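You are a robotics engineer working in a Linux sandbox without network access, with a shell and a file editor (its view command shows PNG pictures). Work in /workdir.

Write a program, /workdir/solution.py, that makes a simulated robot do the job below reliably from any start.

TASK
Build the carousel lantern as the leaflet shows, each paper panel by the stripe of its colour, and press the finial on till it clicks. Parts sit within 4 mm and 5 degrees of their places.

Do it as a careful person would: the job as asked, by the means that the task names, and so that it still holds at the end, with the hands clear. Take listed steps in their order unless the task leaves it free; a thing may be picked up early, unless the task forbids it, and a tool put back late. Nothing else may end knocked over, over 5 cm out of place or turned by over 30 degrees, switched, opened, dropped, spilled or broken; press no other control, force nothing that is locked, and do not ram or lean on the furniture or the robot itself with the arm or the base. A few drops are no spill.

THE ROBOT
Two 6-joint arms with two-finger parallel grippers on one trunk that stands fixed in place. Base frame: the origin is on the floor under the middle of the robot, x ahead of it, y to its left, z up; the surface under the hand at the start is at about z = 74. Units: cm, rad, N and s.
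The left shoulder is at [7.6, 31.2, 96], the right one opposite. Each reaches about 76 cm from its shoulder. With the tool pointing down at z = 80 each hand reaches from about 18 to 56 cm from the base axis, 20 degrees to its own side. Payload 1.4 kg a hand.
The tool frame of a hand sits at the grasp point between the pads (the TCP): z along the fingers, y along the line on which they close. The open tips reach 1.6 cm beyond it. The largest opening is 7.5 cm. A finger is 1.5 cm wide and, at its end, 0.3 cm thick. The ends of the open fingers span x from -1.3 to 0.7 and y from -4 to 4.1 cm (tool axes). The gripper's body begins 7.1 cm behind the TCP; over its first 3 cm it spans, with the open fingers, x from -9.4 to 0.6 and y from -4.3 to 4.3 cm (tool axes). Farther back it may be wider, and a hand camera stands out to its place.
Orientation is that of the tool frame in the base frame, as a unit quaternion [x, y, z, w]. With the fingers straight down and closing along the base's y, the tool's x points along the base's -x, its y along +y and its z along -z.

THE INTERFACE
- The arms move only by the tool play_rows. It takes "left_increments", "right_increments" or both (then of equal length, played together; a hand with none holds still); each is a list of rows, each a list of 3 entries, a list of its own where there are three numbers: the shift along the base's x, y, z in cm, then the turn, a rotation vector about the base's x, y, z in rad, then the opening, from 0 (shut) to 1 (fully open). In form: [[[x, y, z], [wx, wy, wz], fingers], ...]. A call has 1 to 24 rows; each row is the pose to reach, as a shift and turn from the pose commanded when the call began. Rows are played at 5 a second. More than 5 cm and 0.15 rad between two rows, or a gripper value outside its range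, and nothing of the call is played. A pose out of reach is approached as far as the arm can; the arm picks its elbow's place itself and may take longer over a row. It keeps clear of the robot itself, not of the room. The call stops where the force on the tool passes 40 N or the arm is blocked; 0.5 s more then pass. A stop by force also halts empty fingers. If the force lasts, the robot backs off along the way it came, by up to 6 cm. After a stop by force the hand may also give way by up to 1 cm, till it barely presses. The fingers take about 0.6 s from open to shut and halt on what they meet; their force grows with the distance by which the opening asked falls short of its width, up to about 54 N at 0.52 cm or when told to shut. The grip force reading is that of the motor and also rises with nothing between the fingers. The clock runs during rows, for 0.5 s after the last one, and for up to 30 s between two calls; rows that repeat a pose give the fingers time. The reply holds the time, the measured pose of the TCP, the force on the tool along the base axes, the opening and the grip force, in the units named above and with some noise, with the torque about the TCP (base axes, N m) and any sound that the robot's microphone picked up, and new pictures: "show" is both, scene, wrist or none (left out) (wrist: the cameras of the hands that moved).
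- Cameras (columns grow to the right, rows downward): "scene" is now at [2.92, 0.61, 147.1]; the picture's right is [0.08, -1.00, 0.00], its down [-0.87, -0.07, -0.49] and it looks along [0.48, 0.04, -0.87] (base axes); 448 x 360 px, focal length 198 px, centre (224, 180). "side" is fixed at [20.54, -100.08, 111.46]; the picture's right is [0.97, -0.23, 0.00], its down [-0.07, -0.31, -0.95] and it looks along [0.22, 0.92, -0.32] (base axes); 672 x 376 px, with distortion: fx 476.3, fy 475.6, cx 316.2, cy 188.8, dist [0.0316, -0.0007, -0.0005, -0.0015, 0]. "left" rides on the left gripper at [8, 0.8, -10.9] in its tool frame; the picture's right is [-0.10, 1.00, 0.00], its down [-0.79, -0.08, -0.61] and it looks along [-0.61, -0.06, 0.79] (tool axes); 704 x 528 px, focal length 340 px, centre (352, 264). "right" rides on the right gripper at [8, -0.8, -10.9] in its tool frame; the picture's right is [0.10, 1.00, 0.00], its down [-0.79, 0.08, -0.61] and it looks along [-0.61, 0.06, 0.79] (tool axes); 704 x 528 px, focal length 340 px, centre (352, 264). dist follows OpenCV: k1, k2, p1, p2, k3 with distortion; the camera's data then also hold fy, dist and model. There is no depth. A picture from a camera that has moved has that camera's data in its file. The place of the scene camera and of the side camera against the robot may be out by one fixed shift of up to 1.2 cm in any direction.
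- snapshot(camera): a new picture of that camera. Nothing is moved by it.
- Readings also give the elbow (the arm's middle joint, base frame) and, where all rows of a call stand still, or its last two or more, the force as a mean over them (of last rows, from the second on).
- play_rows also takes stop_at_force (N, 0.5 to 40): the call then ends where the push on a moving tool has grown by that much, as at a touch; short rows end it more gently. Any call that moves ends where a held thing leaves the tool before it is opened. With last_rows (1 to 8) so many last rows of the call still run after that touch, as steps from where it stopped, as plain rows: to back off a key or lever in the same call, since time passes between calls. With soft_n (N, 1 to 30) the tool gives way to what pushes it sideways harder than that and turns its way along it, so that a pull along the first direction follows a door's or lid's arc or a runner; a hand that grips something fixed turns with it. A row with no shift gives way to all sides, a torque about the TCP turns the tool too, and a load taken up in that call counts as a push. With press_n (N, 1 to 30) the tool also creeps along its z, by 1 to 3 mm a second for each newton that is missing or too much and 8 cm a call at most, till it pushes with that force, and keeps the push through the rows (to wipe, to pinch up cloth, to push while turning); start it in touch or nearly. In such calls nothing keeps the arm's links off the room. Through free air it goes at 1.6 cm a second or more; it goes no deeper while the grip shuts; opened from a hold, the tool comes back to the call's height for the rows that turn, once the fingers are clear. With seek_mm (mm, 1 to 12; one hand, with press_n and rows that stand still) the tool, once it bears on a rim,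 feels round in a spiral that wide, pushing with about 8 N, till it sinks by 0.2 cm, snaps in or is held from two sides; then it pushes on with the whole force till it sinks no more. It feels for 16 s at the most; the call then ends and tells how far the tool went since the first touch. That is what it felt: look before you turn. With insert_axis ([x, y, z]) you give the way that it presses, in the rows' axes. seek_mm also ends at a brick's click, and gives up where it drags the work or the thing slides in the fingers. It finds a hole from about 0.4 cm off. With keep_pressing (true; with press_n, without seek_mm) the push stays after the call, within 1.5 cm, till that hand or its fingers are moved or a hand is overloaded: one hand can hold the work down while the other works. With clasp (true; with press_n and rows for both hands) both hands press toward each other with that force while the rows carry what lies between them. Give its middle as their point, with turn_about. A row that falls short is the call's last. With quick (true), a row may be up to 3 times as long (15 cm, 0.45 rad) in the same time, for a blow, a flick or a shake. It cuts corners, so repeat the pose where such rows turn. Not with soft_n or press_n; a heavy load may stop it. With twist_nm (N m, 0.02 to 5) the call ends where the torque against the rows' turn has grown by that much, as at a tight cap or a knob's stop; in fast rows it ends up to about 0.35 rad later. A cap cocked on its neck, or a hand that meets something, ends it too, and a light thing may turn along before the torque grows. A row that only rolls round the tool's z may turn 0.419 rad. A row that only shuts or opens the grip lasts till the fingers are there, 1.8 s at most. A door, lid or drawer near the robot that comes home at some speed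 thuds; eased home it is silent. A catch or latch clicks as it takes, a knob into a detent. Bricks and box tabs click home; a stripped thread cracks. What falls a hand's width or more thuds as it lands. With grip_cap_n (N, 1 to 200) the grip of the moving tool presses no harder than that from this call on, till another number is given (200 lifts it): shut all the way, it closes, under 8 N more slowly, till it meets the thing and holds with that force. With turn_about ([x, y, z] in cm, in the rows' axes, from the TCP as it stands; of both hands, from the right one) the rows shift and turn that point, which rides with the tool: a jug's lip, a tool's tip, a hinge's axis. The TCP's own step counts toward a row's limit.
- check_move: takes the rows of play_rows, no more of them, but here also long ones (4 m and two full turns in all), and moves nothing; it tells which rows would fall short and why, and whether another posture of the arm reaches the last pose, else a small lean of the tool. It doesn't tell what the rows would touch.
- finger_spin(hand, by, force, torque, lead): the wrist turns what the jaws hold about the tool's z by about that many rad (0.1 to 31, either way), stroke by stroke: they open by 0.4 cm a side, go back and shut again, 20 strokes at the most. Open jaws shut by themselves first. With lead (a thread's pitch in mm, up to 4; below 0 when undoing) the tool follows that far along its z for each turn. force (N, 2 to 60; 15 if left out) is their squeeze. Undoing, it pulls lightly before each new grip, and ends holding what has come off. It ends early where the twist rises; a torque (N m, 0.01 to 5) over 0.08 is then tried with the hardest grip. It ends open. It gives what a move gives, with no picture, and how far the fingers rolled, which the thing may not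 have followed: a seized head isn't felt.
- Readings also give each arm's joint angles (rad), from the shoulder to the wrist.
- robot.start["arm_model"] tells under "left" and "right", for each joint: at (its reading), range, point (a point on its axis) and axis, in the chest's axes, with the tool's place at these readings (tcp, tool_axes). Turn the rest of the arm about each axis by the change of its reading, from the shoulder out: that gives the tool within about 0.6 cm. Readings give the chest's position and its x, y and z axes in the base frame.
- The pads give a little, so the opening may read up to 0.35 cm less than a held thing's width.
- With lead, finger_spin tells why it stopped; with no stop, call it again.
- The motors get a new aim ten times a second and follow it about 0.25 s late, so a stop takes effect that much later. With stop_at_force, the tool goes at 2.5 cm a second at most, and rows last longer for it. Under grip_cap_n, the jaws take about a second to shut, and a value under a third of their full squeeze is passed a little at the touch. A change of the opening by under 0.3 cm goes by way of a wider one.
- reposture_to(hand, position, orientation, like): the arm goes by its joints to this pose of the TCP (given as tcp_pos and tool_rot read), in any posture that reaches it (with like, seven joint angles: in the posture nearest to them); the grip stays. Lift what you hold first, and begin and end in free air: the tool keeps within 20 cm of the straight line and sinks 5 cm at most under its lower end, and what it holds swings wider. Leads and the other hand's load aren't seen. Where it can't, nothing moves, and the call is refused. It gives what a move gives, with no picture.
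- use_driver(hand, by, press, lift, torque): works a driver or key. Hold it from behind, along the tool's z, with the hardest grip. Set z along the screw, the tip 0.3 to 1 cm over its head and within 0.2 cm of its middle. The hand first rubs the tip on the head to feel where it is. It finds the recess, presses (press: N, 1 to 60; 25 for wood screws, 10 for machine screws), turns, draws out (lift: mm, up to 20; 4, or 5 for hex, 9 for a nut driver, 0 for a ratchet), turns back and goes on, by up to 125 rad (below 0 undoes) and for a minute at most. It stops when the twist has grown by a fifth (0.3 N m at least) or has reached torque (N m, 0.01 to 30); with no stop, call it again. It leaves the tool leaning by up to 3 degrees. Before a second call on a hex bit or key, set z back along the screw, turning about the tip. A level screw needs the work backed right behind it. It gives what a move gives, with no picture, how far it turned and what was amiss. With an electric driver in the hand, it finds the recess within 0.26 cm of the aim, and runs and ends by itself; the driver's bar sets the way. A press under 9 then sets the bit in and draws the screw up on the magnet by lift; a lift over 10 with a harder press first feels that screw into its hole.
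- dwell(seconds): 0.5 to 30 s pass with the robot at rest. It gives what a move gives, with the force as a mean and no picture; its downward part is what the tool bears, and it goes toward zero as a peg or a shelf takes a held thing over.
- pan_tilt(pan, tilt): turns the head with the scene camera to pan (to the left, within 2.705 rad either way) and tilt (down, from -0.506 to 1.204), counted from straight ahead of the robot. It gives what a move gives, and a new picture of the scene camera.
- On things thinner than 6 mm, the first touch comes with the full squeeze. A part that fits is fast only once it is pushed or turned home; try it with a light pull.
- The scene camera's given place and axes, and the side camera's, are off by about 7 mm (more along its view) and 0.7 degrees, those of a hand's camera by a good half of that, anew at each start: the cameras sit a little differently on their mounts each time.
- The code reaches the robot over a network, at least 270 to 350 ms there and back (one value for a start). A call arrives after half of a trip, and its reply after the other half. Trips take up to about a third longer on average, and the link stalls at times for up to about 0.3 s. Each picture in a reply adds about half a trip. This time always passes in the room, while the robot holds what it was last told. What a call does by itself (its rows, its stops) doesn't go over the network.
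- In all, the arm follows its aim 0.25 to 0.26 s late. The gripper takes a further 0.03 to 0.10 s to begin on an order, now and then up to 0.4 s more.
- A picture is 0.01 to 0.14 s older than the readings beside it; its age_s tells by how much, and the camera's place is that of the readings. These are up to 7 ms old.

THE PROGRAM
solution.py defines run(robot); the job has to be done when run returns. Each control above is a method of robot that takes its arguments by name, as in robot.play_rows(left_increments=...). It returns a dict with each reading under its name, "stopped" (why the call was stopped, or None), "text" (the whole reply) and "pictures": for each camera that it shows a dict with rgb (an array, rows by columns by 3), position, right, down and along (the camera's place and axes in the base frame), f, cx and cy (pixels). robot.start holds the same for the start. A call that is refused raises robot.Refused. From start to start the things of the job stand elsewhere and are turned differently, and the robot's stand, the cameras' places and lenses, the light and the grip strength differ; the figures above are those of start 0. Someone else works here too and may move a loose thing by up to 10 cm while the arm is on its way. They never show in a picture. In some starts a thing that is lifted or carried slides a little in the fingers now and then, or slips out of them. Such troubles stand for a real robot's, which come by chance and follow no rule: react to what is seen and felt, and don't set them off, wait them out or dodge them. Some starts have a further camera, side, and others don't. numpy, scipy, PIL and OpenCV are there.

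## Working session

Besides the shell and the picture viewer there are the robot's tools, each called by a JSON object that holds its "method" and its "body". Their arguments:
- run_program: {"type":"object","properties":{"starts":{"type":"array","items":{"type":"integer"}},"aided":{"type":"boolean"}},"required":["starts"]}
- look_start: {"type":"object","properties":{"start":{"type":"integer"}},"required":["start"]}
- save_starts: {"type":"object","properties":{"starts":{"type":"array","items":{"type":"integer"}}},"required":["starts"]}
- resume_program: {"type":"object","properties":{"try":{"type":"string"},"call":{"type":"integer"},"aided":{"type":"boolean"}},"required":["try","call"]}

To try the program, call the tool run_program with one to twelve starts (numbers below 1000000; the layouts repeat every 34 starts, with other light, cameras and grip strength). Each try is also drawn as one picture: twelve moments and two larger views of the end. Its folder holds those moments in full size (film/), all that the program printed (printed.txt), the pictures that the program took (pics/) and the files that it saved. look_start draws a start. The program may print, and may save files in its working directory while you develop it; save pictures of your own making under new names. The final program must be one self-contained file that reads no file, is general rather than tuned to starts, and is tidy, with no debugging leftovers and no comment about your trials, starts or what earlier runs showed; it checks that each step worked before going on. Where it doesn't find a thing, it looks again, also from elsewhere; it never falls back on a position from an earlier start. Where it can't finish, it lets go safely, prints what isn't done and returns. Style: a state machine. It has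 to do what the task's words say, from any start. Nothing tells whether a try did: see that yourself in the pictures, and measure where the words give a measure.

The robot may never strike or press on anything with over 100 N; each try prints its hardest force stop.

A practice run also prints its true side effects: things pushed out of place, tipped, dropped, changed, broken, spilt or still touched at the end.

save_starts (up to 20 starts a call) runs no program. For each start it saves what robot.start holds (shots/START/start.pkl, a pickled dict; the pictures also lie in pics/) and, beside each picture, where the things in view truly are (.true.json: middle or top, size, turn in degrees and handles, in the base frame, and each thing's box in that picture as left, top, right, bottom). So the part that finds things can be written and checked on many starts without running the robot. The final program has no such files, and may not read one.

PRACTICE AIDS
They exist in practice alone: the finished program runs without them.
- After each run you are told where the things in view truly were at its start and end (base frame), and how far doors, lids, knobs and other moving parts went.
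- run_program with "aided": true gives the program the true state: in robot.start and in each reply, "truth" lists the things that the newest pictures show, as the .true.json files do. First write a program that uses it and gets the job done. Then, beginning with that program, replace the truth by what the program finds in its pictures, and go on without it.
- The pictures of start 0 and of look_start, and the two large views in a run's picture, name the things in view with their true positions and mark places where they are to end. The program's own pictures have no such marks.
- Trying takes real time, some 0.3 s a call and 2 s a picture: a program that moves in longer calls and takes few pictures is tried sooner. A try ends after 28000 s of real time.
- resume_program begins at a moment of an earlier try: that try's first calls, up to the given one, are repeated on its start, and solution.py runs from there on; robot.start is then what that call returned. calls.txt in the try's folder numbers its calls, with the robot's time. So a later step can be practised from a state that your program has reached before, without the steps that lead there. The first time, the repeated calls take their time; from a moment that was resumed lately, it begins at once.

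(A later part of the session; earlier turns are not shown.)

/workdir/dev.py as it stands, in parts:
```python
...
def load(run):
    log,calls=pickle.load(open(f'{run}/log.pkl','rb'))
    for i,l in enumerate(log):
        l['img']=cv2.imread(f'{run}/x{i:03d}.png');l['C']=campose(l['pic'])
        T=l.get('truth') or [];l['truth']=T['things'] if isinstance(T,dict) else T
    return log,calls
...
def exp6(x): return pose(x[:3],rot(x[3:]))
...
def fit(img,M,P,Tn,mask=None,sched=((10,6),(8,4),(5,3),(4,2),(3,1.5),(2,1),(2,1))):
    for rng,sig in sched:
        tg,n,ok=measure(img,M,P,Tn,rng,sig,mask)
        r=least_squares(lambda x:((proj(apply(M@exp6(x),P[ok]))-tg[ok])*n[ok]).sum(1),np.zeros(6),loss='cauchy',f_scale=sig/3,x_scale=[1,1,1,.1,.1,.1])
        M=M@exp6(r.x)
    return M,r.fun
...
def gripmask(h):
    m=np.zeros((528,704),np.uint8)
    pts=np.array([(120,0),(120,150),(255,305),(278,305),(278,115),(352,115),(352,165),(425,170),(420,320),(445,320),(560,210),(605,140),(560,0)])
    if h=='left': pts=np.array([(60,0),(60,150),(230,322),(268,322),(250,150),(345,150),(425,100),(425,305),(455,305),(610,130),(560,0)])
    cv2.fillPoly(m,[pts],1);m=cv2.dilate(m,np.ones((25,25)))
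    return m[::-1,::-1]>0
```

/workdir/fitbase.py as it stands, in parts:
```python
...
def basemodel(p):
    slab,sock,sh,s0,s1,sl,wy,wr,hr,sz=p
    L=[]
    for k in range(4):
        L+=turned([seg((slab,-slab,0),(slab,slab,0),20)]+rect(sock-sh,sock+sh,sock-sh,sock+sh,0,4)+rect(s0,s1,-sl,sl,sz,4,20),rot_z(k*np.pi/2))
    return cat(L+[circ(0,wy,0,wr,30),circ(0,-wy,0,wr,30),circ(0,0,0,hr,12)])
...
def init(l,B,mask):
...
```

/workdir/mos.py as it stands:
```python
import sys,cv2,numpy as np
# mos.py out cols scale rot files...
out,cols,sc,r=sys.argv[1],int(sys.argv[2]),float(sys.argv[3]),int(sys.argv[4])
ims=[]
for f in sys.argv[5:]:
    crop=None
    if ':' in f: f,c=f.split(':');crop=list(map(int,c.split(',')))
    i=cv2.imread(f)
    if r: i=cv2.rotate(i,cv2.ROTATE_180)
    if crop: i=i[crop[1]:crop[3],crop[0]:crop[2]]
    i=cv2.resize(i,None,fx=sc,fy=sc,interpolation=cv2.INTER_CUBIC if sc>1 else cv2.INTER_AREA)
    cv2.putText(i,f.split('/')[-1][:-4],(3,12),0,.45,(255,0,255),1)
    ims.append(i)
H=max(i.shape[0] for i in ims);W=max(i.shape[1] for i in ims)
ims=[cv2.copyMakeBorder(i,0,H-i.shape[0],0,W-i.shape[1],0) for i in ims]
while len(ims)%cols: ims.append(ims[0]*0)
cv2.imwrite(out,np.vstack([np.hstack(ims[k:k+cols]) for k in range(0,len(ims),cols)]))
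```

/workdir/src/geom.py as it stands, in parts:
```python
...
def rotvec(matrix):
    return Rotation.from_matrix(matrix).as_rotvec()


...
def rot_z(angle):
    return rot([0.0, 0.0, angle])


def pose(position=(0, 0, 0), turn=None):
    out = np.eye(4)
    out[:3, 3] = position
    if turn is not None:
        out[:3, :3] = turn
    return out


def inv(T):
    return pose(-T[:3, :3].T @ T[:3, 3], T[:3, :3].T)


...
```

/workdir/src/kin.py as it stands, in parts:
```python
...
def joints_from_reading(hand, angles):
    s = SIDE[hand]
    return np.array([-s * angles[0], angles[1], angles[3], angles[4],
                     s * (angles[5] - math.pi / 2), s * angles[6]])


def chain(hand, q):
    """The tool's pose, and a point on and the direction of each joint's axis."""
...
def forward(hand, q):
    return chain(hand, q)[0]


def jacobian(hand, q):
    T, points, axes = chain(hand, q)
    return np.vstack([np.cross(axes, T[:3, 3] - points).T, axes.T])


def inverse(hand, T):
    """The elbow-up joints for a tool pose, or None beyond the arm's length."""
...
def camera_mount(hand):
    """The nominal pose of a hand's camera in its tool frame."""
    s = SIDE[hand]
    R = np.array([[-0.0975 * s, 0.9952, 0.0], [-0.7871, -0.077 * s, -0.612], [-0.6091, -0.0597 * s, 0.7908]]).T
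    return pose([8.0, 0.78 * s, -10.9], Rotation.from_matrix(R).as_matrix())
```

{"method": "run_program", "body": {"starts": [0,2], "aided": true}}

```text
start 0: the program crashed; ended at 88 s after 110 calls; force stops 0; side effects: none; picture: runs/008_start0/film.png
truly, at the start (base frame, cm): lantern base middle [43.1, -11.4, 75.4], turned -94.0 degrees; grooved post middle [32.8, 15.5, 83.0], turned -90.0 degrees; grooved post middle [38.6, 15.5, 83.0], turned -90.0 degrees; grooved post middle [44.4, 15.5, 83.0], turned -90.0 degrees; grooved post middle [50.2, 15.5, 83.0], turned -90.0 degrees; green paper panel middle [33.0, 28.0, 81.2], turned -90.0 degrees; red paper panel middle [38.8, 28.0, 81.2], turned -90.0 degrees; blue paper panel middle [44.6, 28.0, 81.2], turned -90.0 degrees; yellow paper panel middle [50.4, 28.0, 81.2], turned -90.0 degrees; tea light middle [55.3, 20.2, 75.3], turned -96.0 degrees; tea light middle [24.0, 23.3, 74.9], turned 148.0 degrees; bamboo spindle middle [50.2, 8.0, 80.4], turned -90.0 degrees; carp carousel middle [41.1, -29.6, 77.6], turned -97.0 degrees; top frame middle [48.9, -48.0, 76.6], turned 105.0 degrees; lotus finial middle [27.7, -20.6, 76.0], turned 179.0 degrees; bamboo board middle [41.5, 19.5, 75.6], turned -90.0 degrees
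truly, at the end (base frame, cm): lantern base middle [43.1, -11.4, 75.4], turned -94.0 degrees; grooved post middle [32.8, 15.5, 83.0], turned -90.0 degrees; grooved post middle [38.6, 15.5, 83.0], turned -90.0 degrees; grooved post middle [44.4, 15.5, 83.0], turned -90.0 degrees; grooved post middle [50.2, 15.5, 83.0], turned -90.0 degrees; green paper panel middle [33.0, 28.0, 81.2], turned -90.0 degrees; red paper panel middle [38.8, 28.0, 81.2], turned -90.0 degrees; blue paper panel middle [44.6, 28.0, 81.2], turned -90.0 degrees; yellow paper panel middle [50.4, 28.0, 81.2], turned -90.0 degrees; tea light middle [55.3, 20.2, 75.3], turned -96.0 degrees; tea light middle [24.0, 23.3, 74.9], turned 148.0 degrees; bamboo spindle middle [50.2, 8.0, 80.4], turned -90.0 degrees; carp carousel middle [41.1, -29.6, 77.6], turned -97.0 degrees; top frame middle [48.9, -48.0, 76.6], turned 105.0 degrees; lotus finial middle [27.7, -20.6, 76.0], turned 179.0 degrees; bamboo board middle [42.6, -42.9, 77.3], turned -86.0 degrees
Traceback (most recent call last):
  File "solution.py", line 234, in run
    e.play(h,Ts,hold=0); e.snap(h,'dither')
    ~~~~~~^^^^^^^^^^^^^
  File "solution.py", line 186, in play
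    s.last=s.r.play_rows(**{h+'_increments':rows},**kw)
           ~~~~~~~~~~~~~^^^^^^^^^^^^^^^^^^^^^^^^^^^^^^^
Refused: row 3 steps farther than a row can; nothing moved

start 2: the program crashed; ended at 87 s after 110 calls; force stops 0; side effects: none; picture: runs/008_start2/film.png
truly, at the start (base frame, cm): lantern base middle [42.4, -2.6, 75.4], turned 87.0 degrees; grooved post middle [33.5, 26.0, 83.0], turned -89.0 degrees; grooved post middle [39.3, 26.1, 83.0], turned -89.0 degrees; grooved post middle [45.1, 26.3, 83.0], turned -89.0 degrees; grooved post middle [50.9, 26.4, 83.0], turned -89.0 degrees; green paper panel middle [33.0, 38.5, 81.2], turned -89.0 degrees; red paper panel middle [38.8, 38.6, 81.2], turned -89.0 degrees; blue paper panel middle [44.6, 38.8, 81.2], turned -89.0 degrees; yellow paper panel middle [50.4, 38.9, 81.2], turned -89.0 degrees; tea light middle [31.8, 16.0, 75.7], turned -178.0 degrees; tea light middle [25.4, 42.4, 74.9], turned 26.0 degrees; bamboo spindle middle [51.0, 18.9, 80.4], turned -89.0 degrees; carp carousel middle [43.3, -23.5, 79.9], turned -87.0 degrees; top frame middle [42.8, -44.0, 76.6], turned 24.0 degrees; lotus finial middle [30.6, -19.7, 76.8], turned -103.0 degrees; bamboo board middle [39.3, -34.2, 77.3], turned -87.0 degrees
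truly, at the end (base frame, cm): lantern base middle [42.4, -2.6, 75.4], turned 87.0 degrees; grooved post middle [33.5, 26.0, 83.0], turned -89.0 degrees; grooved post middle [39.3, 26.1, 83.0], turned -89.0 degrees; grooved post middle [45.1, 26.3, 83.0], turned -89.0 degrees; grooved post middle [50.9, 26.4, 83.0], turned -89.0 degrees; green paper panel middle [33.0, 38.5, 81.2], turned -89.0 degrees; red paper panel middle [38.8, 38.6, 81.2], turned -89.0 degrees; blue paper panel middle [44.6, 38.8, 81.2], turned -89.0 degrees; yellow paper panel middle [50.4, 38.9, 81.2], turned -89.0 degrees; tea light middle [31.8, 16.0, 75.7], turned -178.0 degrees; tea light middle [25.4, 42.4, 74.9], turned 26.0 degrees; bamboo spindle middle [51.0, 18.9, 80.4], turned -89.0 degrees; carp carousel middle [43.3, -23.5, 79.9], turned -87.0 degrees; top frame middle [42.8, -44.0, 76.6], turned 24.0 degrees; lotus finial middle [30.6, -19.7, 76.8], turned -103.0 degrees; leaflet middle [70.8, -2.5, 87.3], turned -93.0 degrees
Traceback (most recent call last):
  File "solution.py", line 234, in run
    e.play(h,Ts,hold=0); e.snap(h,'dither')
    ~~~~~~^^^^^^^^^^^^^
  File "solution.py", line 186, in play
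    s.last=s.r.play_rows(**{h+'_increments':rows},**kw)
           ~~~~~~~~~~~~~^^^^^^^^^^^^^^^^^^^^^^^^^^^^^^^
Refused: row 3 steps farther than a row can; nothing moved
```

```bash
cd /workdir && cat > an5.py <<'EOF'
exec(open('fitbase.py').read().split("if __name__")[0])
import matplotlib
EOF
python -c "import matplotlib" ; cat > plot.py <<'EOF'
import cv2,numpy as np
COL=[(0,0,0),(0,0,255),(255,0,0),(0,150,0),(200,0,200),(0,150,200)]
def panel(series,title,W=500,H=260):
    im=np.full((H,W,3),255,np.uint8)
    X=np.concatenate([np.asarray(s[0],float) for s in series]);Y=np.concatenate([np.asarray(s[1],float) for s in series])
    x0,x1,y0,y1=X.min(),X.max(),Y.min(),Y.max()
    f=lambda x,y:(int(45+(x-x0)/(x1-x0+1e-9)*(W-55)),int(H-20-(y-y0)/(y1-y0+1e-9)*(H-40)))
    for v in np.linspace(y0,y1,5):
        cv2.line(im,f(x0,v),f(x1,v),(225,225,225));cv2.putText(im,'%.2f'%v,(0,f(x0,v)[1]),0,.35,(0,0,0))
    for v in np.linspace(x0,x1,5): cv2.putText(im,'%.1f'%v,(f(v,y0)[0]-15,H-5),0,.35,(0,0,0))
    for c,s in zip(COL*5,series):
        p=[f(x,y) for x,y in zip(s[0],s[1])]
        if len(s)<3:
            for a,b in zip(p,p[1:]): cv2.line(im,a,b,c,1,cv2.LINE_AA)
        for a in p: cv2.circle(im,a,2,c,-1)
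    cv2.putText(im,title,(50,12),0,.45,(0,0,0));return im
def grid(ps,cols,out):
    while len(ps)%cols: ps.append(ps[0]*0+255)
    cv2.imwrite(out,np.vstack([np.hstack(ps[k:k+cols]) for k in range(0,len(ps),cols)]))
EOF
cat > an5.py <<'EOF'
exec(open('fitbase.py').read().split("if __name__")[0])
from plot import *
pb=np.array([9.59,7,.63,7.7,9.1,4.5,3.6,1.9,.43,.05])
ps=[];out={}
for s in (0,2):
    log,calls=load(f'runs/008_start{s}');D=[]
    t=[t for t in json.load(open(f'shots/{s}/pics/000_scene.true.json'))['things'] if t['name']=='lantern base'][0]
    B=pose(np.r_[t['centre'][:2],76.8],rot_z(math.radians(t['yaw']+90)))
    M=None
    for l in log:
        mask=gripmask(l['cam']);img=l['img'].astype('f');h=l['cam']
        M,r=fit(img,init(l,B,mask) if M is None else inv(l['C'])@Cp@M,*basemodel(pb),mask);Cp=l['C']
        D.append([inverse(h,l['cmd'][h]),inverse(h,l['C']@inv(camera_mount(h))),inverse(h,B@inv(M)@inv(camera_mount(h))),joints_from_reading(h,l['read'][h+'_joint angles'])])
    D=np.array(D);out[s]=D.copy();D[:,2]-=(D[:,2]-D[:,1]).mean(0);D=(D-D[0,0])*1e3
    for j in range(6): ps.append(panel([(D[:,0,j],D[:,1,j]),(D[:,0,j],D[:,2,j])],f's{s} J{j+1} cmd -> read(black) true(red)',400,300))
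grid(ps,3,'v/a.png');pickle.dump(out,open('an5.pkl','wb'))
EOF
python an5.py
```

```text
Traceback (most recent call last):
  File "<string>", line 1, in <module>
    import matplotlib
ModuleNotFoundError: No module named 'matplotlib'
```

View /workdir/v/a.png

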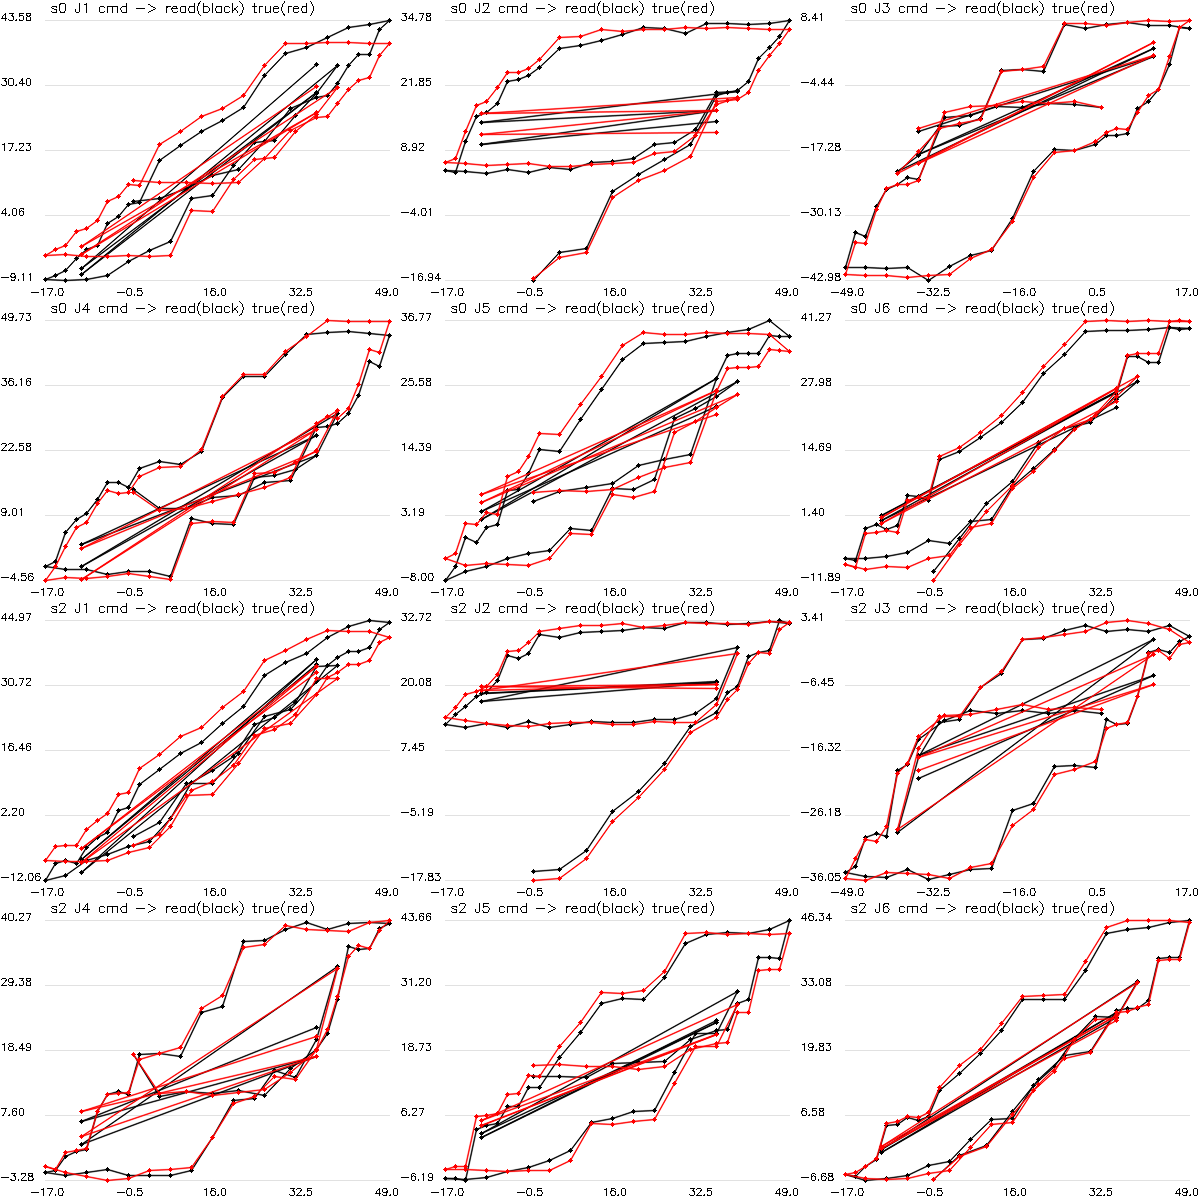

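```bash
cd /workdir && cat > an6.py <<'EOF'
exec(open('dev.py').read())
from plot import *
out=pickle.load(open('an5.pkl','rb'));ps=[]
for s in (0,2):
    log,calls=load(f'runs/008_start{s}');D=out[s];tau=[]
    for l,d in zip(log,D):
        J=jacobian('right',d[1]);J[:3]/=100
        tau.append(J.T@np.r_[l['read']['right_contact_force'],l['read']['right_wrist_torque']])
    tau=np.array(tau);e=(D[:,0]-D[:,1])*1e3;d=(D[:,2]-D[:,1])*1e3
    for j in range(6):
        k=np.polyfit(e[:,j],d[:,j],1);print(s,j,'slope',k[0].round(3),'res',np.std(d[:,j]-np.polyval(k,e[:,j])).round(2),'tau/e',np.polyfit(e[:,j]/1e3,tau[:,j],1))
        ps.append(panel([(e[:,j],tau[:,j],1)],f's{s} J{j+1} err->tau',300,220))
    for j in range(6): ps.append(panel([(e[:,j],d[:,j]-d[:,j].mean(),1)],f's{s} J{j+1} err->true-read',300,220))
print(log[5]['read']['text'])
grid(ps,6,'v/a.png')
EOF
python an6.py
```

```text
0 0 slope -0.538 res 2.01 tau/e [-45.977  -0.018]
0 1 slope -0.084 res 0.66 tau/e [17.97   0.161]
0 2 slope 0.012 res 0.95 tau/e [-120.256    0.076]
0 3 slope 0.074 res 1.25 tau/e [88.35   0.379]
0 4 slope -0.2 res 0.71 tau/e [-14.784  -0.008]
0 5 slope -0.002 res 1.43 tau/e [-0.219 -0.004]
2 0 slope -0.582 res 1.3 tau/e [-62.895   0.006]
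2 1 slope -0.052 res 0.56 tau/e [18.373  0.13 ]
2 2 slope -0.02 res 0.86 tau/e [-129.23    -0.031]
2 3 slope -0.014 res 0.81 tau/e [94.656  0.132]
2 4 slope -0.186 res 0.67 tau/e [-14.508   0.007]
2 5 slope -0.077 res 0.57 tau/e [4.472 0.   ]
t: 11.2
left_tcp_pos: [22.51, 50.46, 96.57]
left_tool_rot: [-0.005, 1.0, 0.003, -0.003]
left_contact_force: [-1.3, 0.5, 0.4]
left_wrist_torque: [0.01, -0.02, 0.03]
left_opening: 7.48
left_grasp_force: 0.1
left_joint angles: [-0.77, 0.082, 0.0, 1.799, 1.262, 1.58, -0.759]
left_elbow: [9.03, 33.16, 122.29]
right_tcp_pos: [37.2, -2.92, 87.63]
right_tool_rot: [-0.233, 0.954, 0.048, 0.18]
right_contact_force: [-3.7, -3.5, 0.2]
right_wrist_torque: [0.0, -0.07, -0.02]
right_opening: 7.5
right_grasp_force: 0.1
right_joint angles: [0.723, 0.426, 0.0, 1.724, 0.623, 1.651, 0.229]
right_elbow: [15.69, -21.56, 119.98]
right joints allow a turn about the tool's z of: [1.92, -2.269]
chest position: [0.0, -0.01, 96.0]
chest axes: [[1.0, 0.0, 0.0], [0.0, 1.0, 0.0], [0.0, 0.0, 1.0]]
head pan, tilt: [-0.038, 1.201]
```

View /workdir/v/a.png

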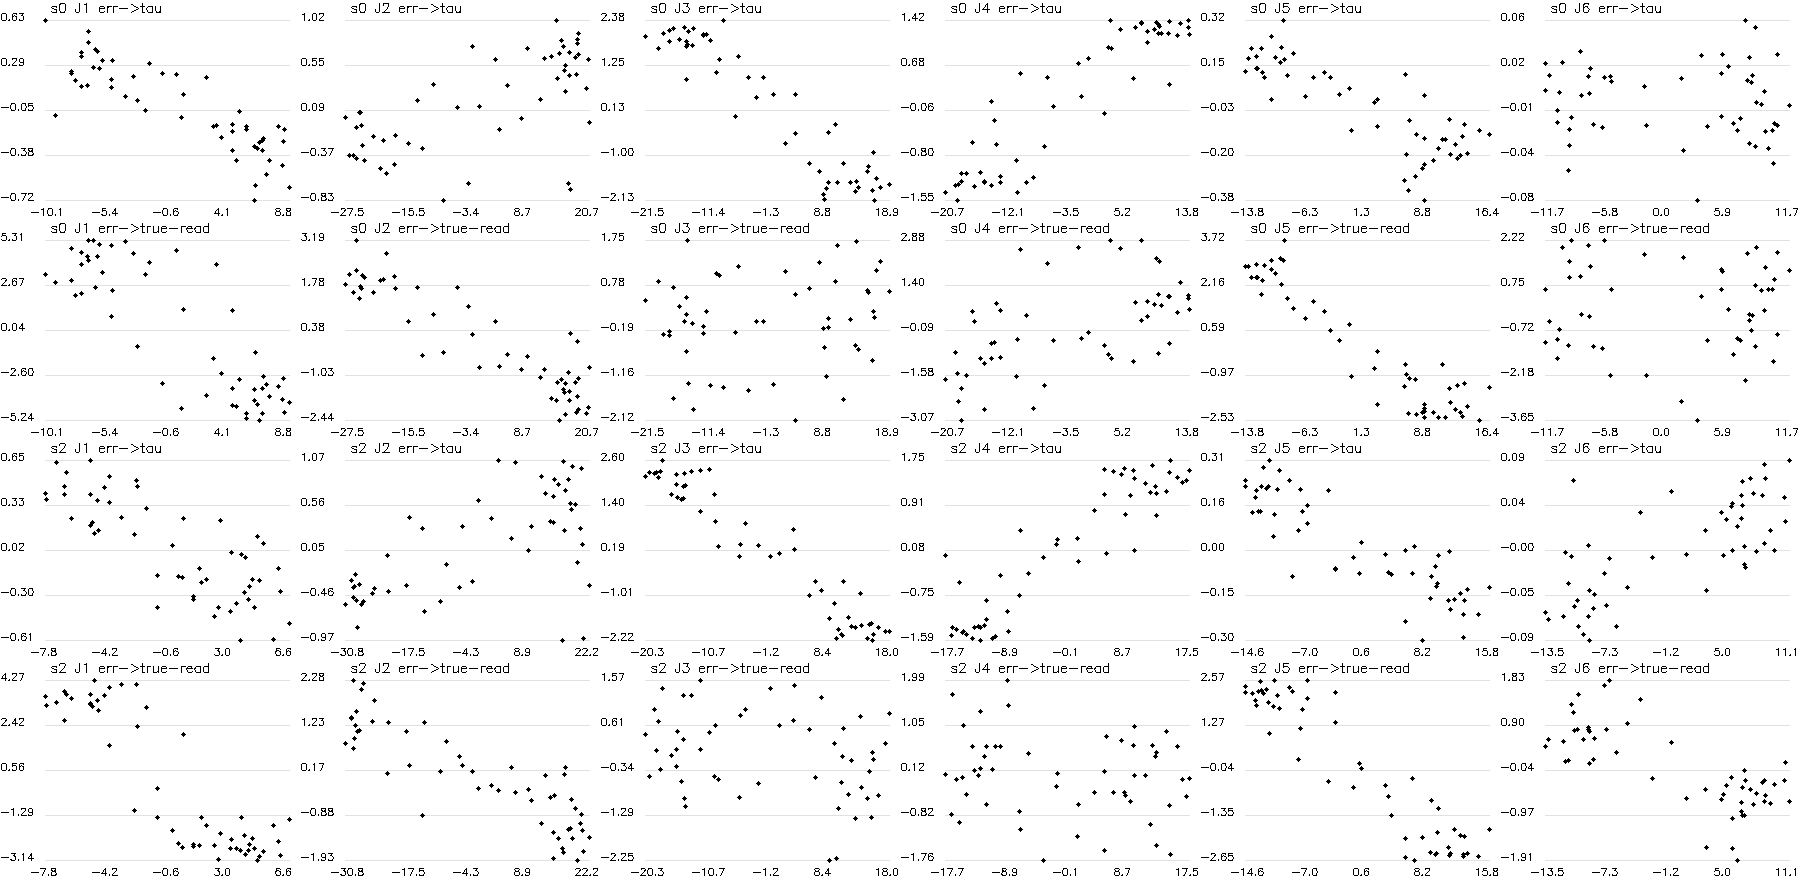

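```bash
cd /workdir && python mos.py v/a.png 4 1.2 0 $(for s in 1 3 5 7 9 12 14 16 18 21 23 26 28 30 32 33; do echo shots/$s/pics/000_scene.png:60,40,420,280; done); python - <<'EOF'
import pickle,numpy as np
np.set_printoptions(precision=2,suppress=True)
for s in (0,1,3,5,7,9,12,18,33):
    st=pickle.load(open(f'/workdir/shots/{s}/start.pkl','rb'));p=st['pictures']['scene']
    print(s,st['head pan, tilt'],p['position'],p['f'],p['cx'],p['cy'],st['left_tcp_pos'],st['right_tcp_pos'],st['pictures']['left']['f'],st['pictures']['right']['f'],list(st['pictures']))
print(p.keys())
EOF
```

```text
0 [0.08, 1.063] [  2.92   0.61 147.1 ] 197.8 224.0 180.0 [25.68, 47.11, 96.58] [31.51, -10.23, 96.94] 340.0 340.0 ['scene', 'right', 'left', 'side']
1 [0.01, 1.049] [  3.06   0.07 147.2 ] 204.5 224.0 180.0 [24.65, 48.35, 102.79] [26.55, -6.59, 100.63] 340.0 340.0 ['scene', 'right', 'left', 'side']
3 [0.033, 1.093] [  2.69   0.24 146.87] 188.6 224.0 180.0 [21.62, 51.24, 96.41] [26.79, -5.4, 100.24] 340.0 340.0 ['scene', 'right', 'left', 'side']
5 [0.129, 1.028] [  3.16   1.01 147.35] 212.5 224.0 180.0 [30.85, 30.62, 96.79] [26.92, -1.28, 96.93] 340.0 340.0 ['scene', 'right', 'left', 'side']
7 [-0.192, 0.998] [  3.32  -1.54 147.6 ] 167.9 224.0 180.0 [27.64, 44.56, 96.47] [29.76, -14.83, 100.91] 340.0 340.0 ['scene', 'right', 'left', 'side']
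9 [-0.169, 1.103] [  2.49  -1.21 146.79] 203.9 224.0 180.0 [31.79, 23.7, 96.75] [26.69, -7.9, 102.72] 340.0 340.0 ['scene', 'right', 'left', 'side']
12 [-0.054, 1.047] [  3.07  -0.41 147.22] 189.7 224.0 180.0 [22.4, 50.68, 102.3] [26.85, -3.87, 96.77] 340.0 340.0 ['scene', 'right', 'left', 'side']
18 [0.173, 1.169] [  1.91   1.13 146.34] 184.0 224.0 180.0 [25.07, 47.94, 96.56] [31.25, -12.89, 97.39] 340.0 340.0 ['scene', 'right', 'left', 'side']
33 [-0.112, 1.082] [  2.74  -0.83 146.95] 175.7 224.0 180.0 [23.96, 48.94, 102.67] [25.47, -9.49, 100.08] 340.0 340.0 ['scene', 'right', 'left', 'side']
dict_keys(['position', 'right', 'down', 'along', 'f', 'cx', 'cy', 'age_s', 'rgb'])
```

View /workdir/v/a.png

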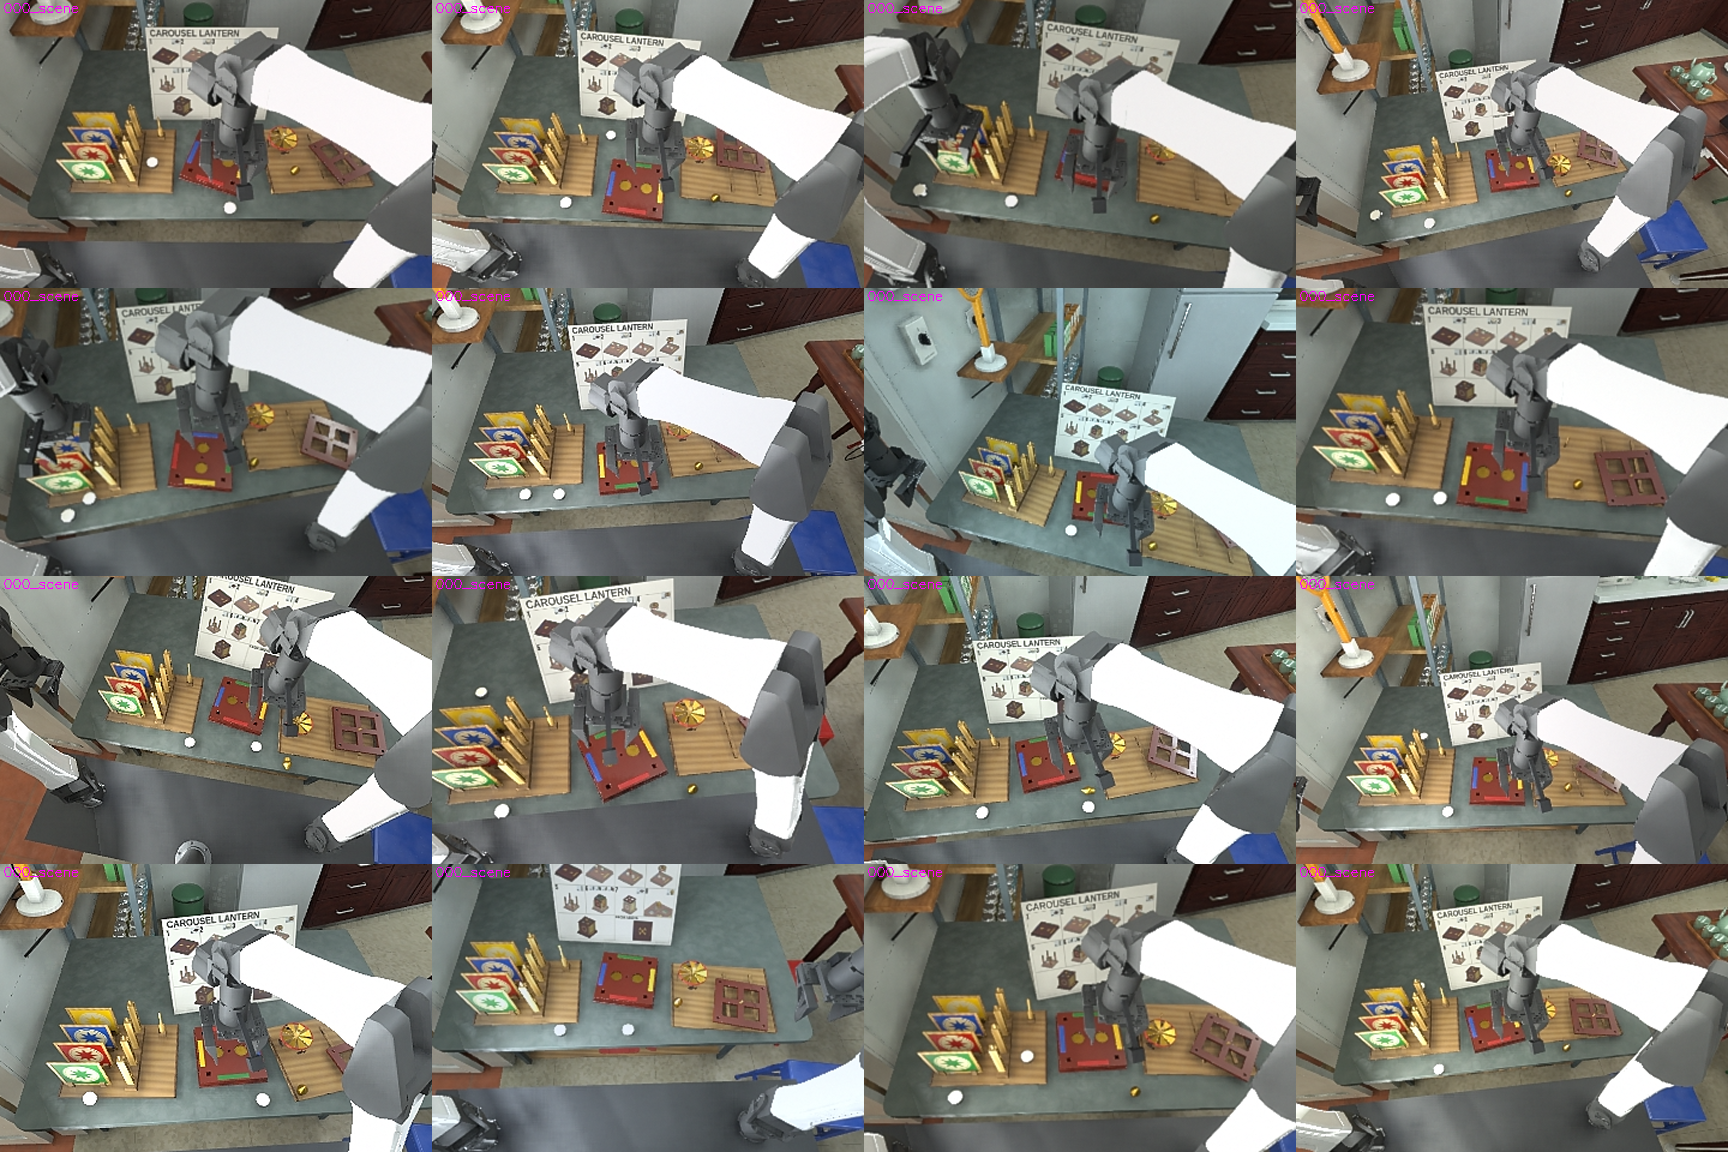

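```bash
cd /workdir && cat > gridv.py <<'EOF'
import sys,cv2,numpy as np
# gridv.py out scale file:x0,y0,x1,y1 ...   (rot180 view, labels in rot180 pixel coords)
out,sc=sys.argv[1],float(sys.argv[2]);ims=[]
for f in sys.argv[3:]:
    f,c=f.split(':');x0,y0,x1,y1=map(int,c.split(','))
    i=cv2.rotate(cv2.imread(f),cv2.ROTATE_180)[y0:y1,x0:x1]
    i=cv2.resize(i,None,fx=sc,fy=sc,interpolation=cv2.INTER_CUBIC)
    st=50 if sc<3 else 20
    for x in range((x0//st+1)*st,x1,st):
        for y in range((y0//st+1)*st,y1,st): cv2.drawMarker(i,(int((x-x0+.5)*sc),int((y-y0+.5)*sc)),(255,0,255),0,5)
        cv2.putText(i,str(x),(int((x-x0)*sc)-10,10),0,.35,(255,0,255))
    for y in range((y0//st+1)*st,y1,st): cv2.putText(i,str(y),(0,int((y-y0)*sc)+4),0,.35,(255,0,255))
    ims.append(i)
H=max(i.shape[0] for i in ims)
cv2.imwrite(out,np.hstack([cv2.copyMakeBorder(i,0,H-i.shape[0],0,0,0) for i in ims]))
EOF
python gridv.py v/a.png 1.7 runs/004_start0/x018.png:40,0,640,340 runs/004_start0/x024.png:120,0,520,340; python gridv.py v/b.png 2.9 runs/004_start0/x022.png:200,130,520,480 runs/004_start0/x025.png:230,130,480,510; python fitarm2.py | grep ' g '; cat > an7.py <<'EOF'
exec(open('dev.py').read())
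for s in (0,2):
    log,calls=load(f'runs/008_start{s}');E=[]
    for l in log:
        T=l['C']@inv(camera_mount('right'));q=inverse('right',T);r=l['read']
        E.append(np.r_[10*(r['right_tcp_pos']-T[:3,3]),1e3*rotvec(Rotation.from_quat(r['right_tool_rot']).as_matrix()@T[:3,:3].T),1e3*(joints_from_reading('right',r['right_joint angles'])-q),10*(r['right_elbow']-chain('right',q)[1][2])])
    print(np.mean(E,0).round(2),np.std(E,0).round(2),sep='\n')
print(r['right_tool_rot'],r['right_joint angles'],l['pic'])
EOF
python an7.py
```

```text
0 left g   23 rms mm [0.9  0.78 0.68] deg [0.08 0.07 0.13] off [-1.  -0.9  1.1 -0.7  1.9  1.6] g [ 0.943 -1.535  7.39  25.464] mount [-0.01  0.08  0.21] [-0.2 -0.  -0. ]
0 right g   46 rms mm [1.3  1.75 0.94] deg [0.23 0.27 0.12] off [-1.3  3.5 -3.3  5.8 -0.3 -2.2] g [-3.131  1.294  1.099  8.47 ] mount [-0.15 -0.18 -0.46] [-0.1 -0.5 -0.3]
2 left g   23 rms mm [0.74 0.93 0.87] deg [0.11 0.08 0.17] off [ 0.4  0.5 -1.1  0.8 -1.2 -5.8] g [ 0.201  3.195 -0.397 17.843] mount [0.25 0.21 0.03] [-0.3  0.1  0.1]
2 right g   46 rms mm [1.   1.11 1.84] deg [0.18 0.79 0.13] off [-0.7  0.4 -0.4  0.5  1.  -1.3] g [ -0.57    2.826 -13.31    1.068] mount [-0.12  0.03 -1.08] [-0.   0.2  0.2]
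10 left g   23 rms mm [0.79 0.86 0.71] deg [0.08 0.08 0.11] off [ 1.5  0.1 -0.4  0.9 -3.8 -2.1] g [-0.081  2.751  0.196 16.579] mount [-0.18  0.18  0.82] [-0.4 -0.2 -0.1]
10 right g   44 rms mm [0.87 2.95 2.52] deg [0.34 0.13 0.13] off [-0.5  0.3 -0.9  0.5  0.4  2.4] g [-0.938  4.465 -9.028 15.081] mount [0.04 0.16 0.32] [0.3 0.3 0.2]
[ 0.27  0.22  0.2  -0.04 -0.24  0.01  0.19  0.81 -2.1   1.27 -0.46 -0.17 -0.24 -0.09 -0.48]
[0.34 0.33 0.28 1.33 1.46 1.46 1.09 1.38 1.42 1.45 1.03 1.17 1.57 1.64 1.31]
[ 0.2  -0.    0.27  0.92  0.45 -0.88 -0.68 -0.06 -0.88  0.94  0.69 -0.6   0.1   0.21  0.51]
[0.29 0.32 0.21 1.06 1.3  1.5  0.84 0.72 0.93 1.18 1.34 1.17 1.52 1.55 1.67]
[-0.244, 0.953, 0.048, 0.171] [0.735, 0.443, 0.0, 1.716, 0.632, 1.644, 0.22] {'position': array([27.26, -8.73, 94.6 ]), 'right': array([-0.561,  0.827, -0.027]), 'down': array([0.424, 0.316, 0.849]), 'along': array([ 0.711,  0.465, -0.528]), 'f': 340.0, 'cx': 352.0, 'cy': 264.0, 'age_s': 0.046}
```

View /workdir/v/a.png

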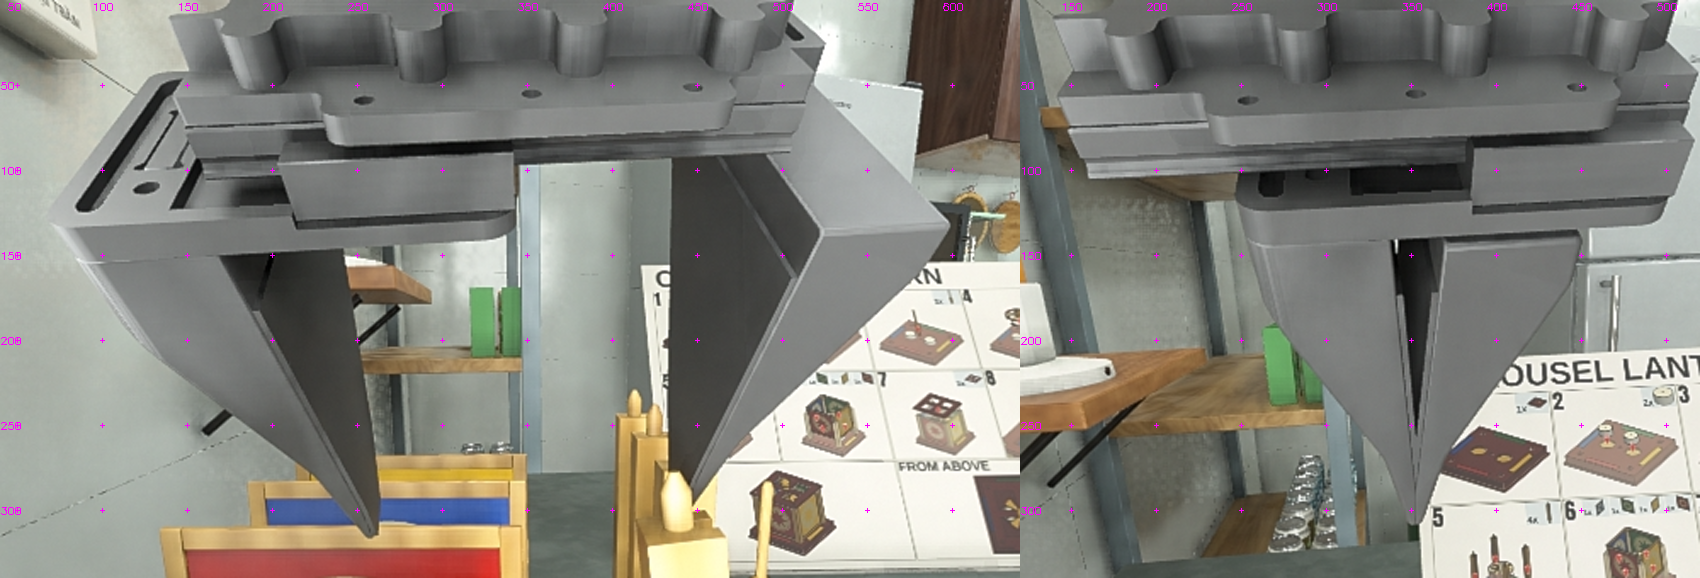

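View /workdir/v/b.png

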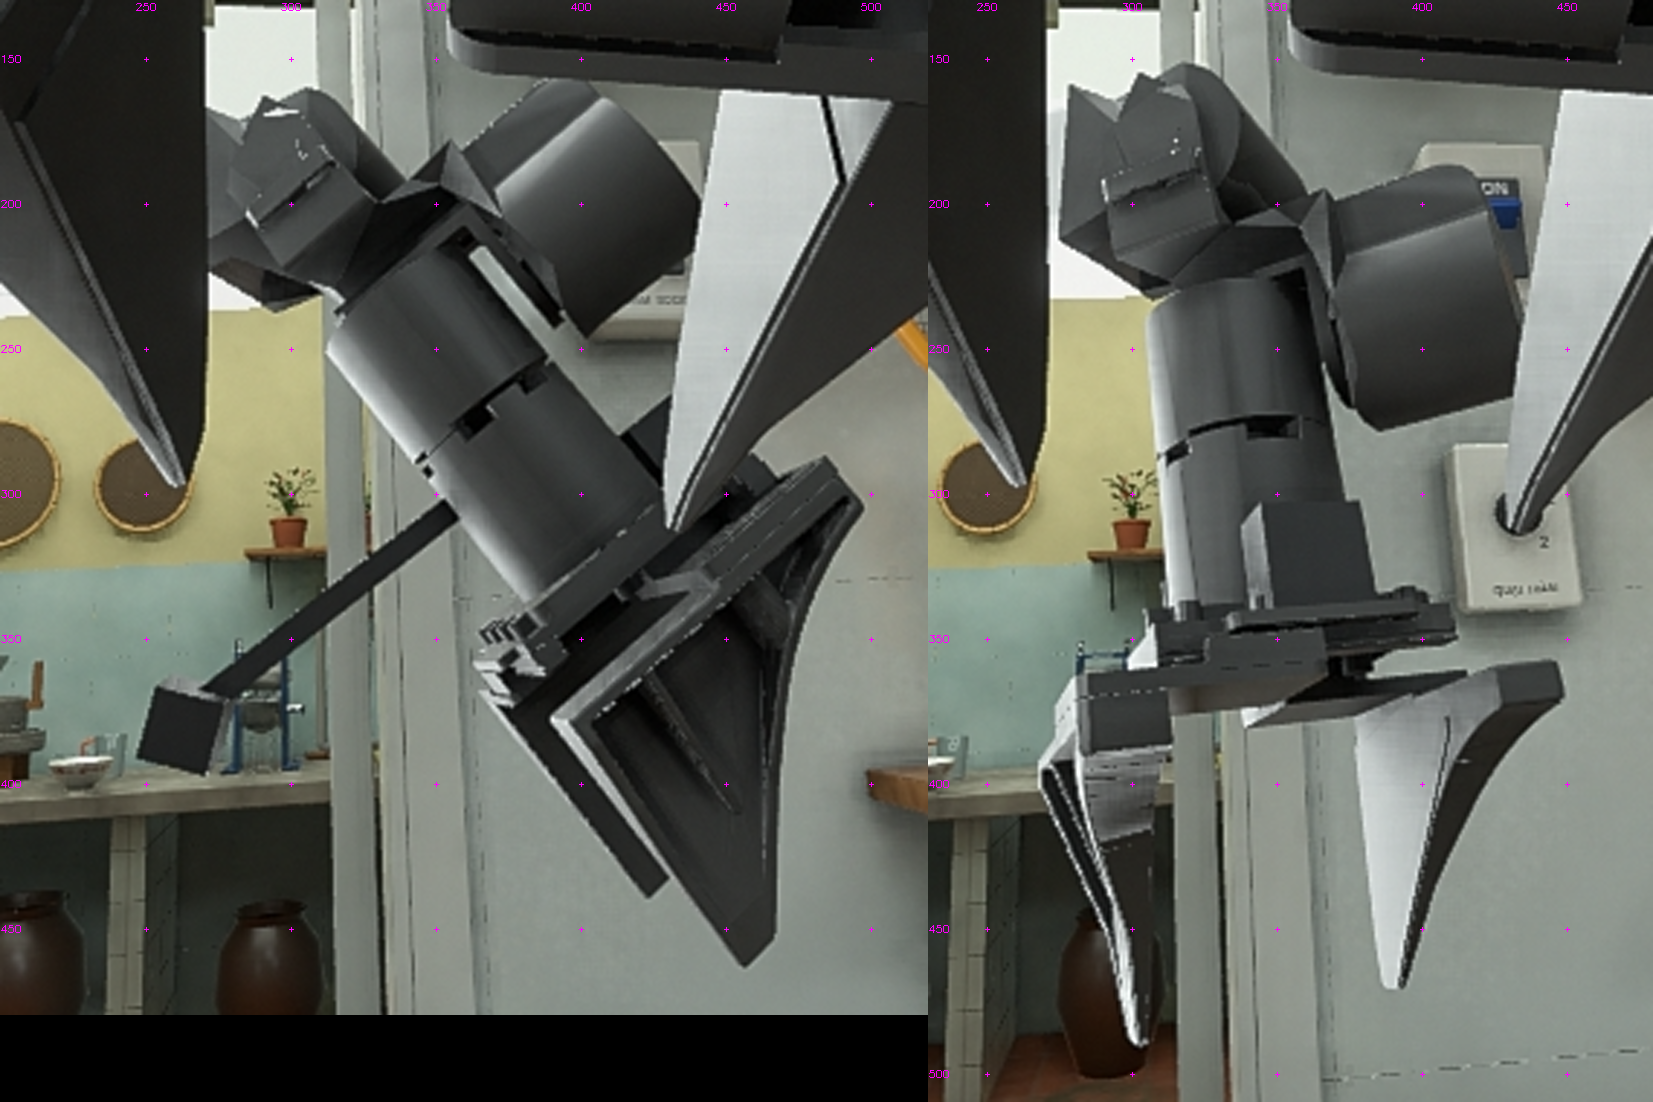

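```bash
cd /workdir && cat > an8.py <<'EOF'
exec(open('dev.py').read())
M=camera_mount('left')@exp6(np.array([-.01,.08,.21,-.003,0,0]))
def ray(u,v): return M[:3,:3]@np.array([(703-u-351.5)/340,(527-v-263.5)/340,1])
def tri(a,b,dy):
    A=np.c_[ray(*a),-ray(*b)];t=np.linalg.lstsq(A,np.array([0,dy,0]),rcond=None)[0];return M[:3,3]+t[0]*A[:,0]
print('R outer',tri((598,131),(450,136),-3.75),'R inner',tri((523,135),(370,140),-3.75),'L outer',tri((70,128),(247,118),3.75),'L tip',tri((259,315),(350,308),3.75),'carr',tri((207,86),(386,80),3.75),tri((342,136),(498,128),3.75))
def onp(u,v,ax,val): r=ray(u,v);return M[:3,3]+r*(val-M[ax,3])/r[ax]
print('R far edge',[onp(u,v,1,-3.75) for u,v in((435,92),(434,200),(434,275))])
print('L far edge',[onp(u,v,1,3.75) for u,v in((241,147),(255,240),(263,300),(262,315))])
print('rail',[onp(u,v,0,0.3) for u,v in((150,103),(340,96),(505,86))])
print('L outer edge',[onp(u,v,0,.65) for u,v in((85,153),(135,213),(215,272),(255,313))])
print('R outer edge',[onp(u,v,0,.65) for u,v in((575,160),(520,210),(465,262),(447,290))])
log,calls=load('runs/004_start0');l=log[22];r=l['read']
Tl=pose(r['left_tcp_pos'],Rotation.from_quat(r['left_tool_rot']).as_matrix());Tr=l['C']@inv(camera_mount('right'))
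Tl=forward('left',inverse('left',Tl)+np.radians([-1.,-.9,1.1,-.7,1.9,1.6]));Tr=forward('right',inverse('right',Tr)+np.radians([-1.3,3.5,-3.3,5.8,-.3,-2.2]))
M=inv(Tl)@Tr@camera_mount('right')@exp6(np.array([-.15,-.18,-.46,0,-.008,-.005]));print(M[:3,3],r['left_opening'])
for n,(u,v,y) in dict(tip1=(456,463,-3.9),tip2=(467,452,-3.9),mid=(468,390,-4.5),m2=(478,340,-5),base=(498,305,-5.5),b2=(485,287,-5.5),b3=(390,378,-5.5),cam=(255,365,0),cam2=(271,396,0),cam3=(246,389,0),w1=(312,250,0),w2=(388,253,0),m1=(402,247,0),m3=(442,197,0),m4=(400,157,0)).items(): print(n,onp(u,v,1,y))
EOF
python an8.py; python gridv.py v/a.png 3.5 runs/004_start0/x014.png:200,220,680,510;  python gridv.py v/b.png 3.5 runs/004_start0/x015.png:0,250,300,528 runs/004_start0/x012.png:0,30,120,200 runs/004_start0/x013.png:620,360,704,528
```

```text
R outer [ 0.686 -6.075 -6.16 ] R inner [ 0.707 -4.135 -6.179] L outer [ 0.478  6.102 -6.813] L tip [0.566 3.857 1.528] carr [ 0.323  3.026 -7.484] [ 0.613  0.269 -6.358]
R far edge [array([-5.094, -3.75 , -4.498]), array([-2.66 , -3.75 , -1.171]), array([-0.645, -3.75 ,  1.416])]
L far edge [array([-3.722,  3.75 , -3.469]), array([-1.761,  3.75 , -0.478]), array([-0.179,  3.75 ,  1.579]), array([0.539, 3.75 , 1.594])]
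rail [array([ 0.3  ,  4.316, -7.179]), array([ 0.3  ,  0.271, -7.136]), array([ 0.3  , -3.47 , -7.185])]
L outer edge [array([ 0.65 ,  6.029, -6.308]), array([ 0.65 ,  5.848, -4.46 ]), array([ 0.65 ,  4.627, -1.655]), array([0.65 , 3.94 , 1.202])]
R outer edge [array([ 0.65 , -5.964, -5.302]), array([ 0.65 , -5.142, -3.565]), array([ 0.65 , -4.074, -1.116]), array([ 0.65 , -3.815,  0.677])]
[  4.258 -30.305 -11.214] 7.5
tip1 [ 0.454 -3.9    1.377]
tip2 [-0.679 -3.9    1.407]
mid [-3.552 -4.5   -1.825]
m2 [-6.552 -5.    -4.083]
base [-9.513 -5.5   -5.098]
b2 [-9.682 -5.5   -6.766]
b3 [ 0.653 -5.5   -6.447]
cam [  8.065   0.    -13.444]
cam2 [  8.464   0.    -10.634]
cam3 [  9.694   0.    -12.348]
w1 [ -1.779   0.    -18.621]
w2 [ -7.363   0.    -14.086]
m1 [ -8.86    0.    -13.721]
m3 [-15.773   0.    -15.26 ]
m4 [-15.186   0.    -21.262]
```

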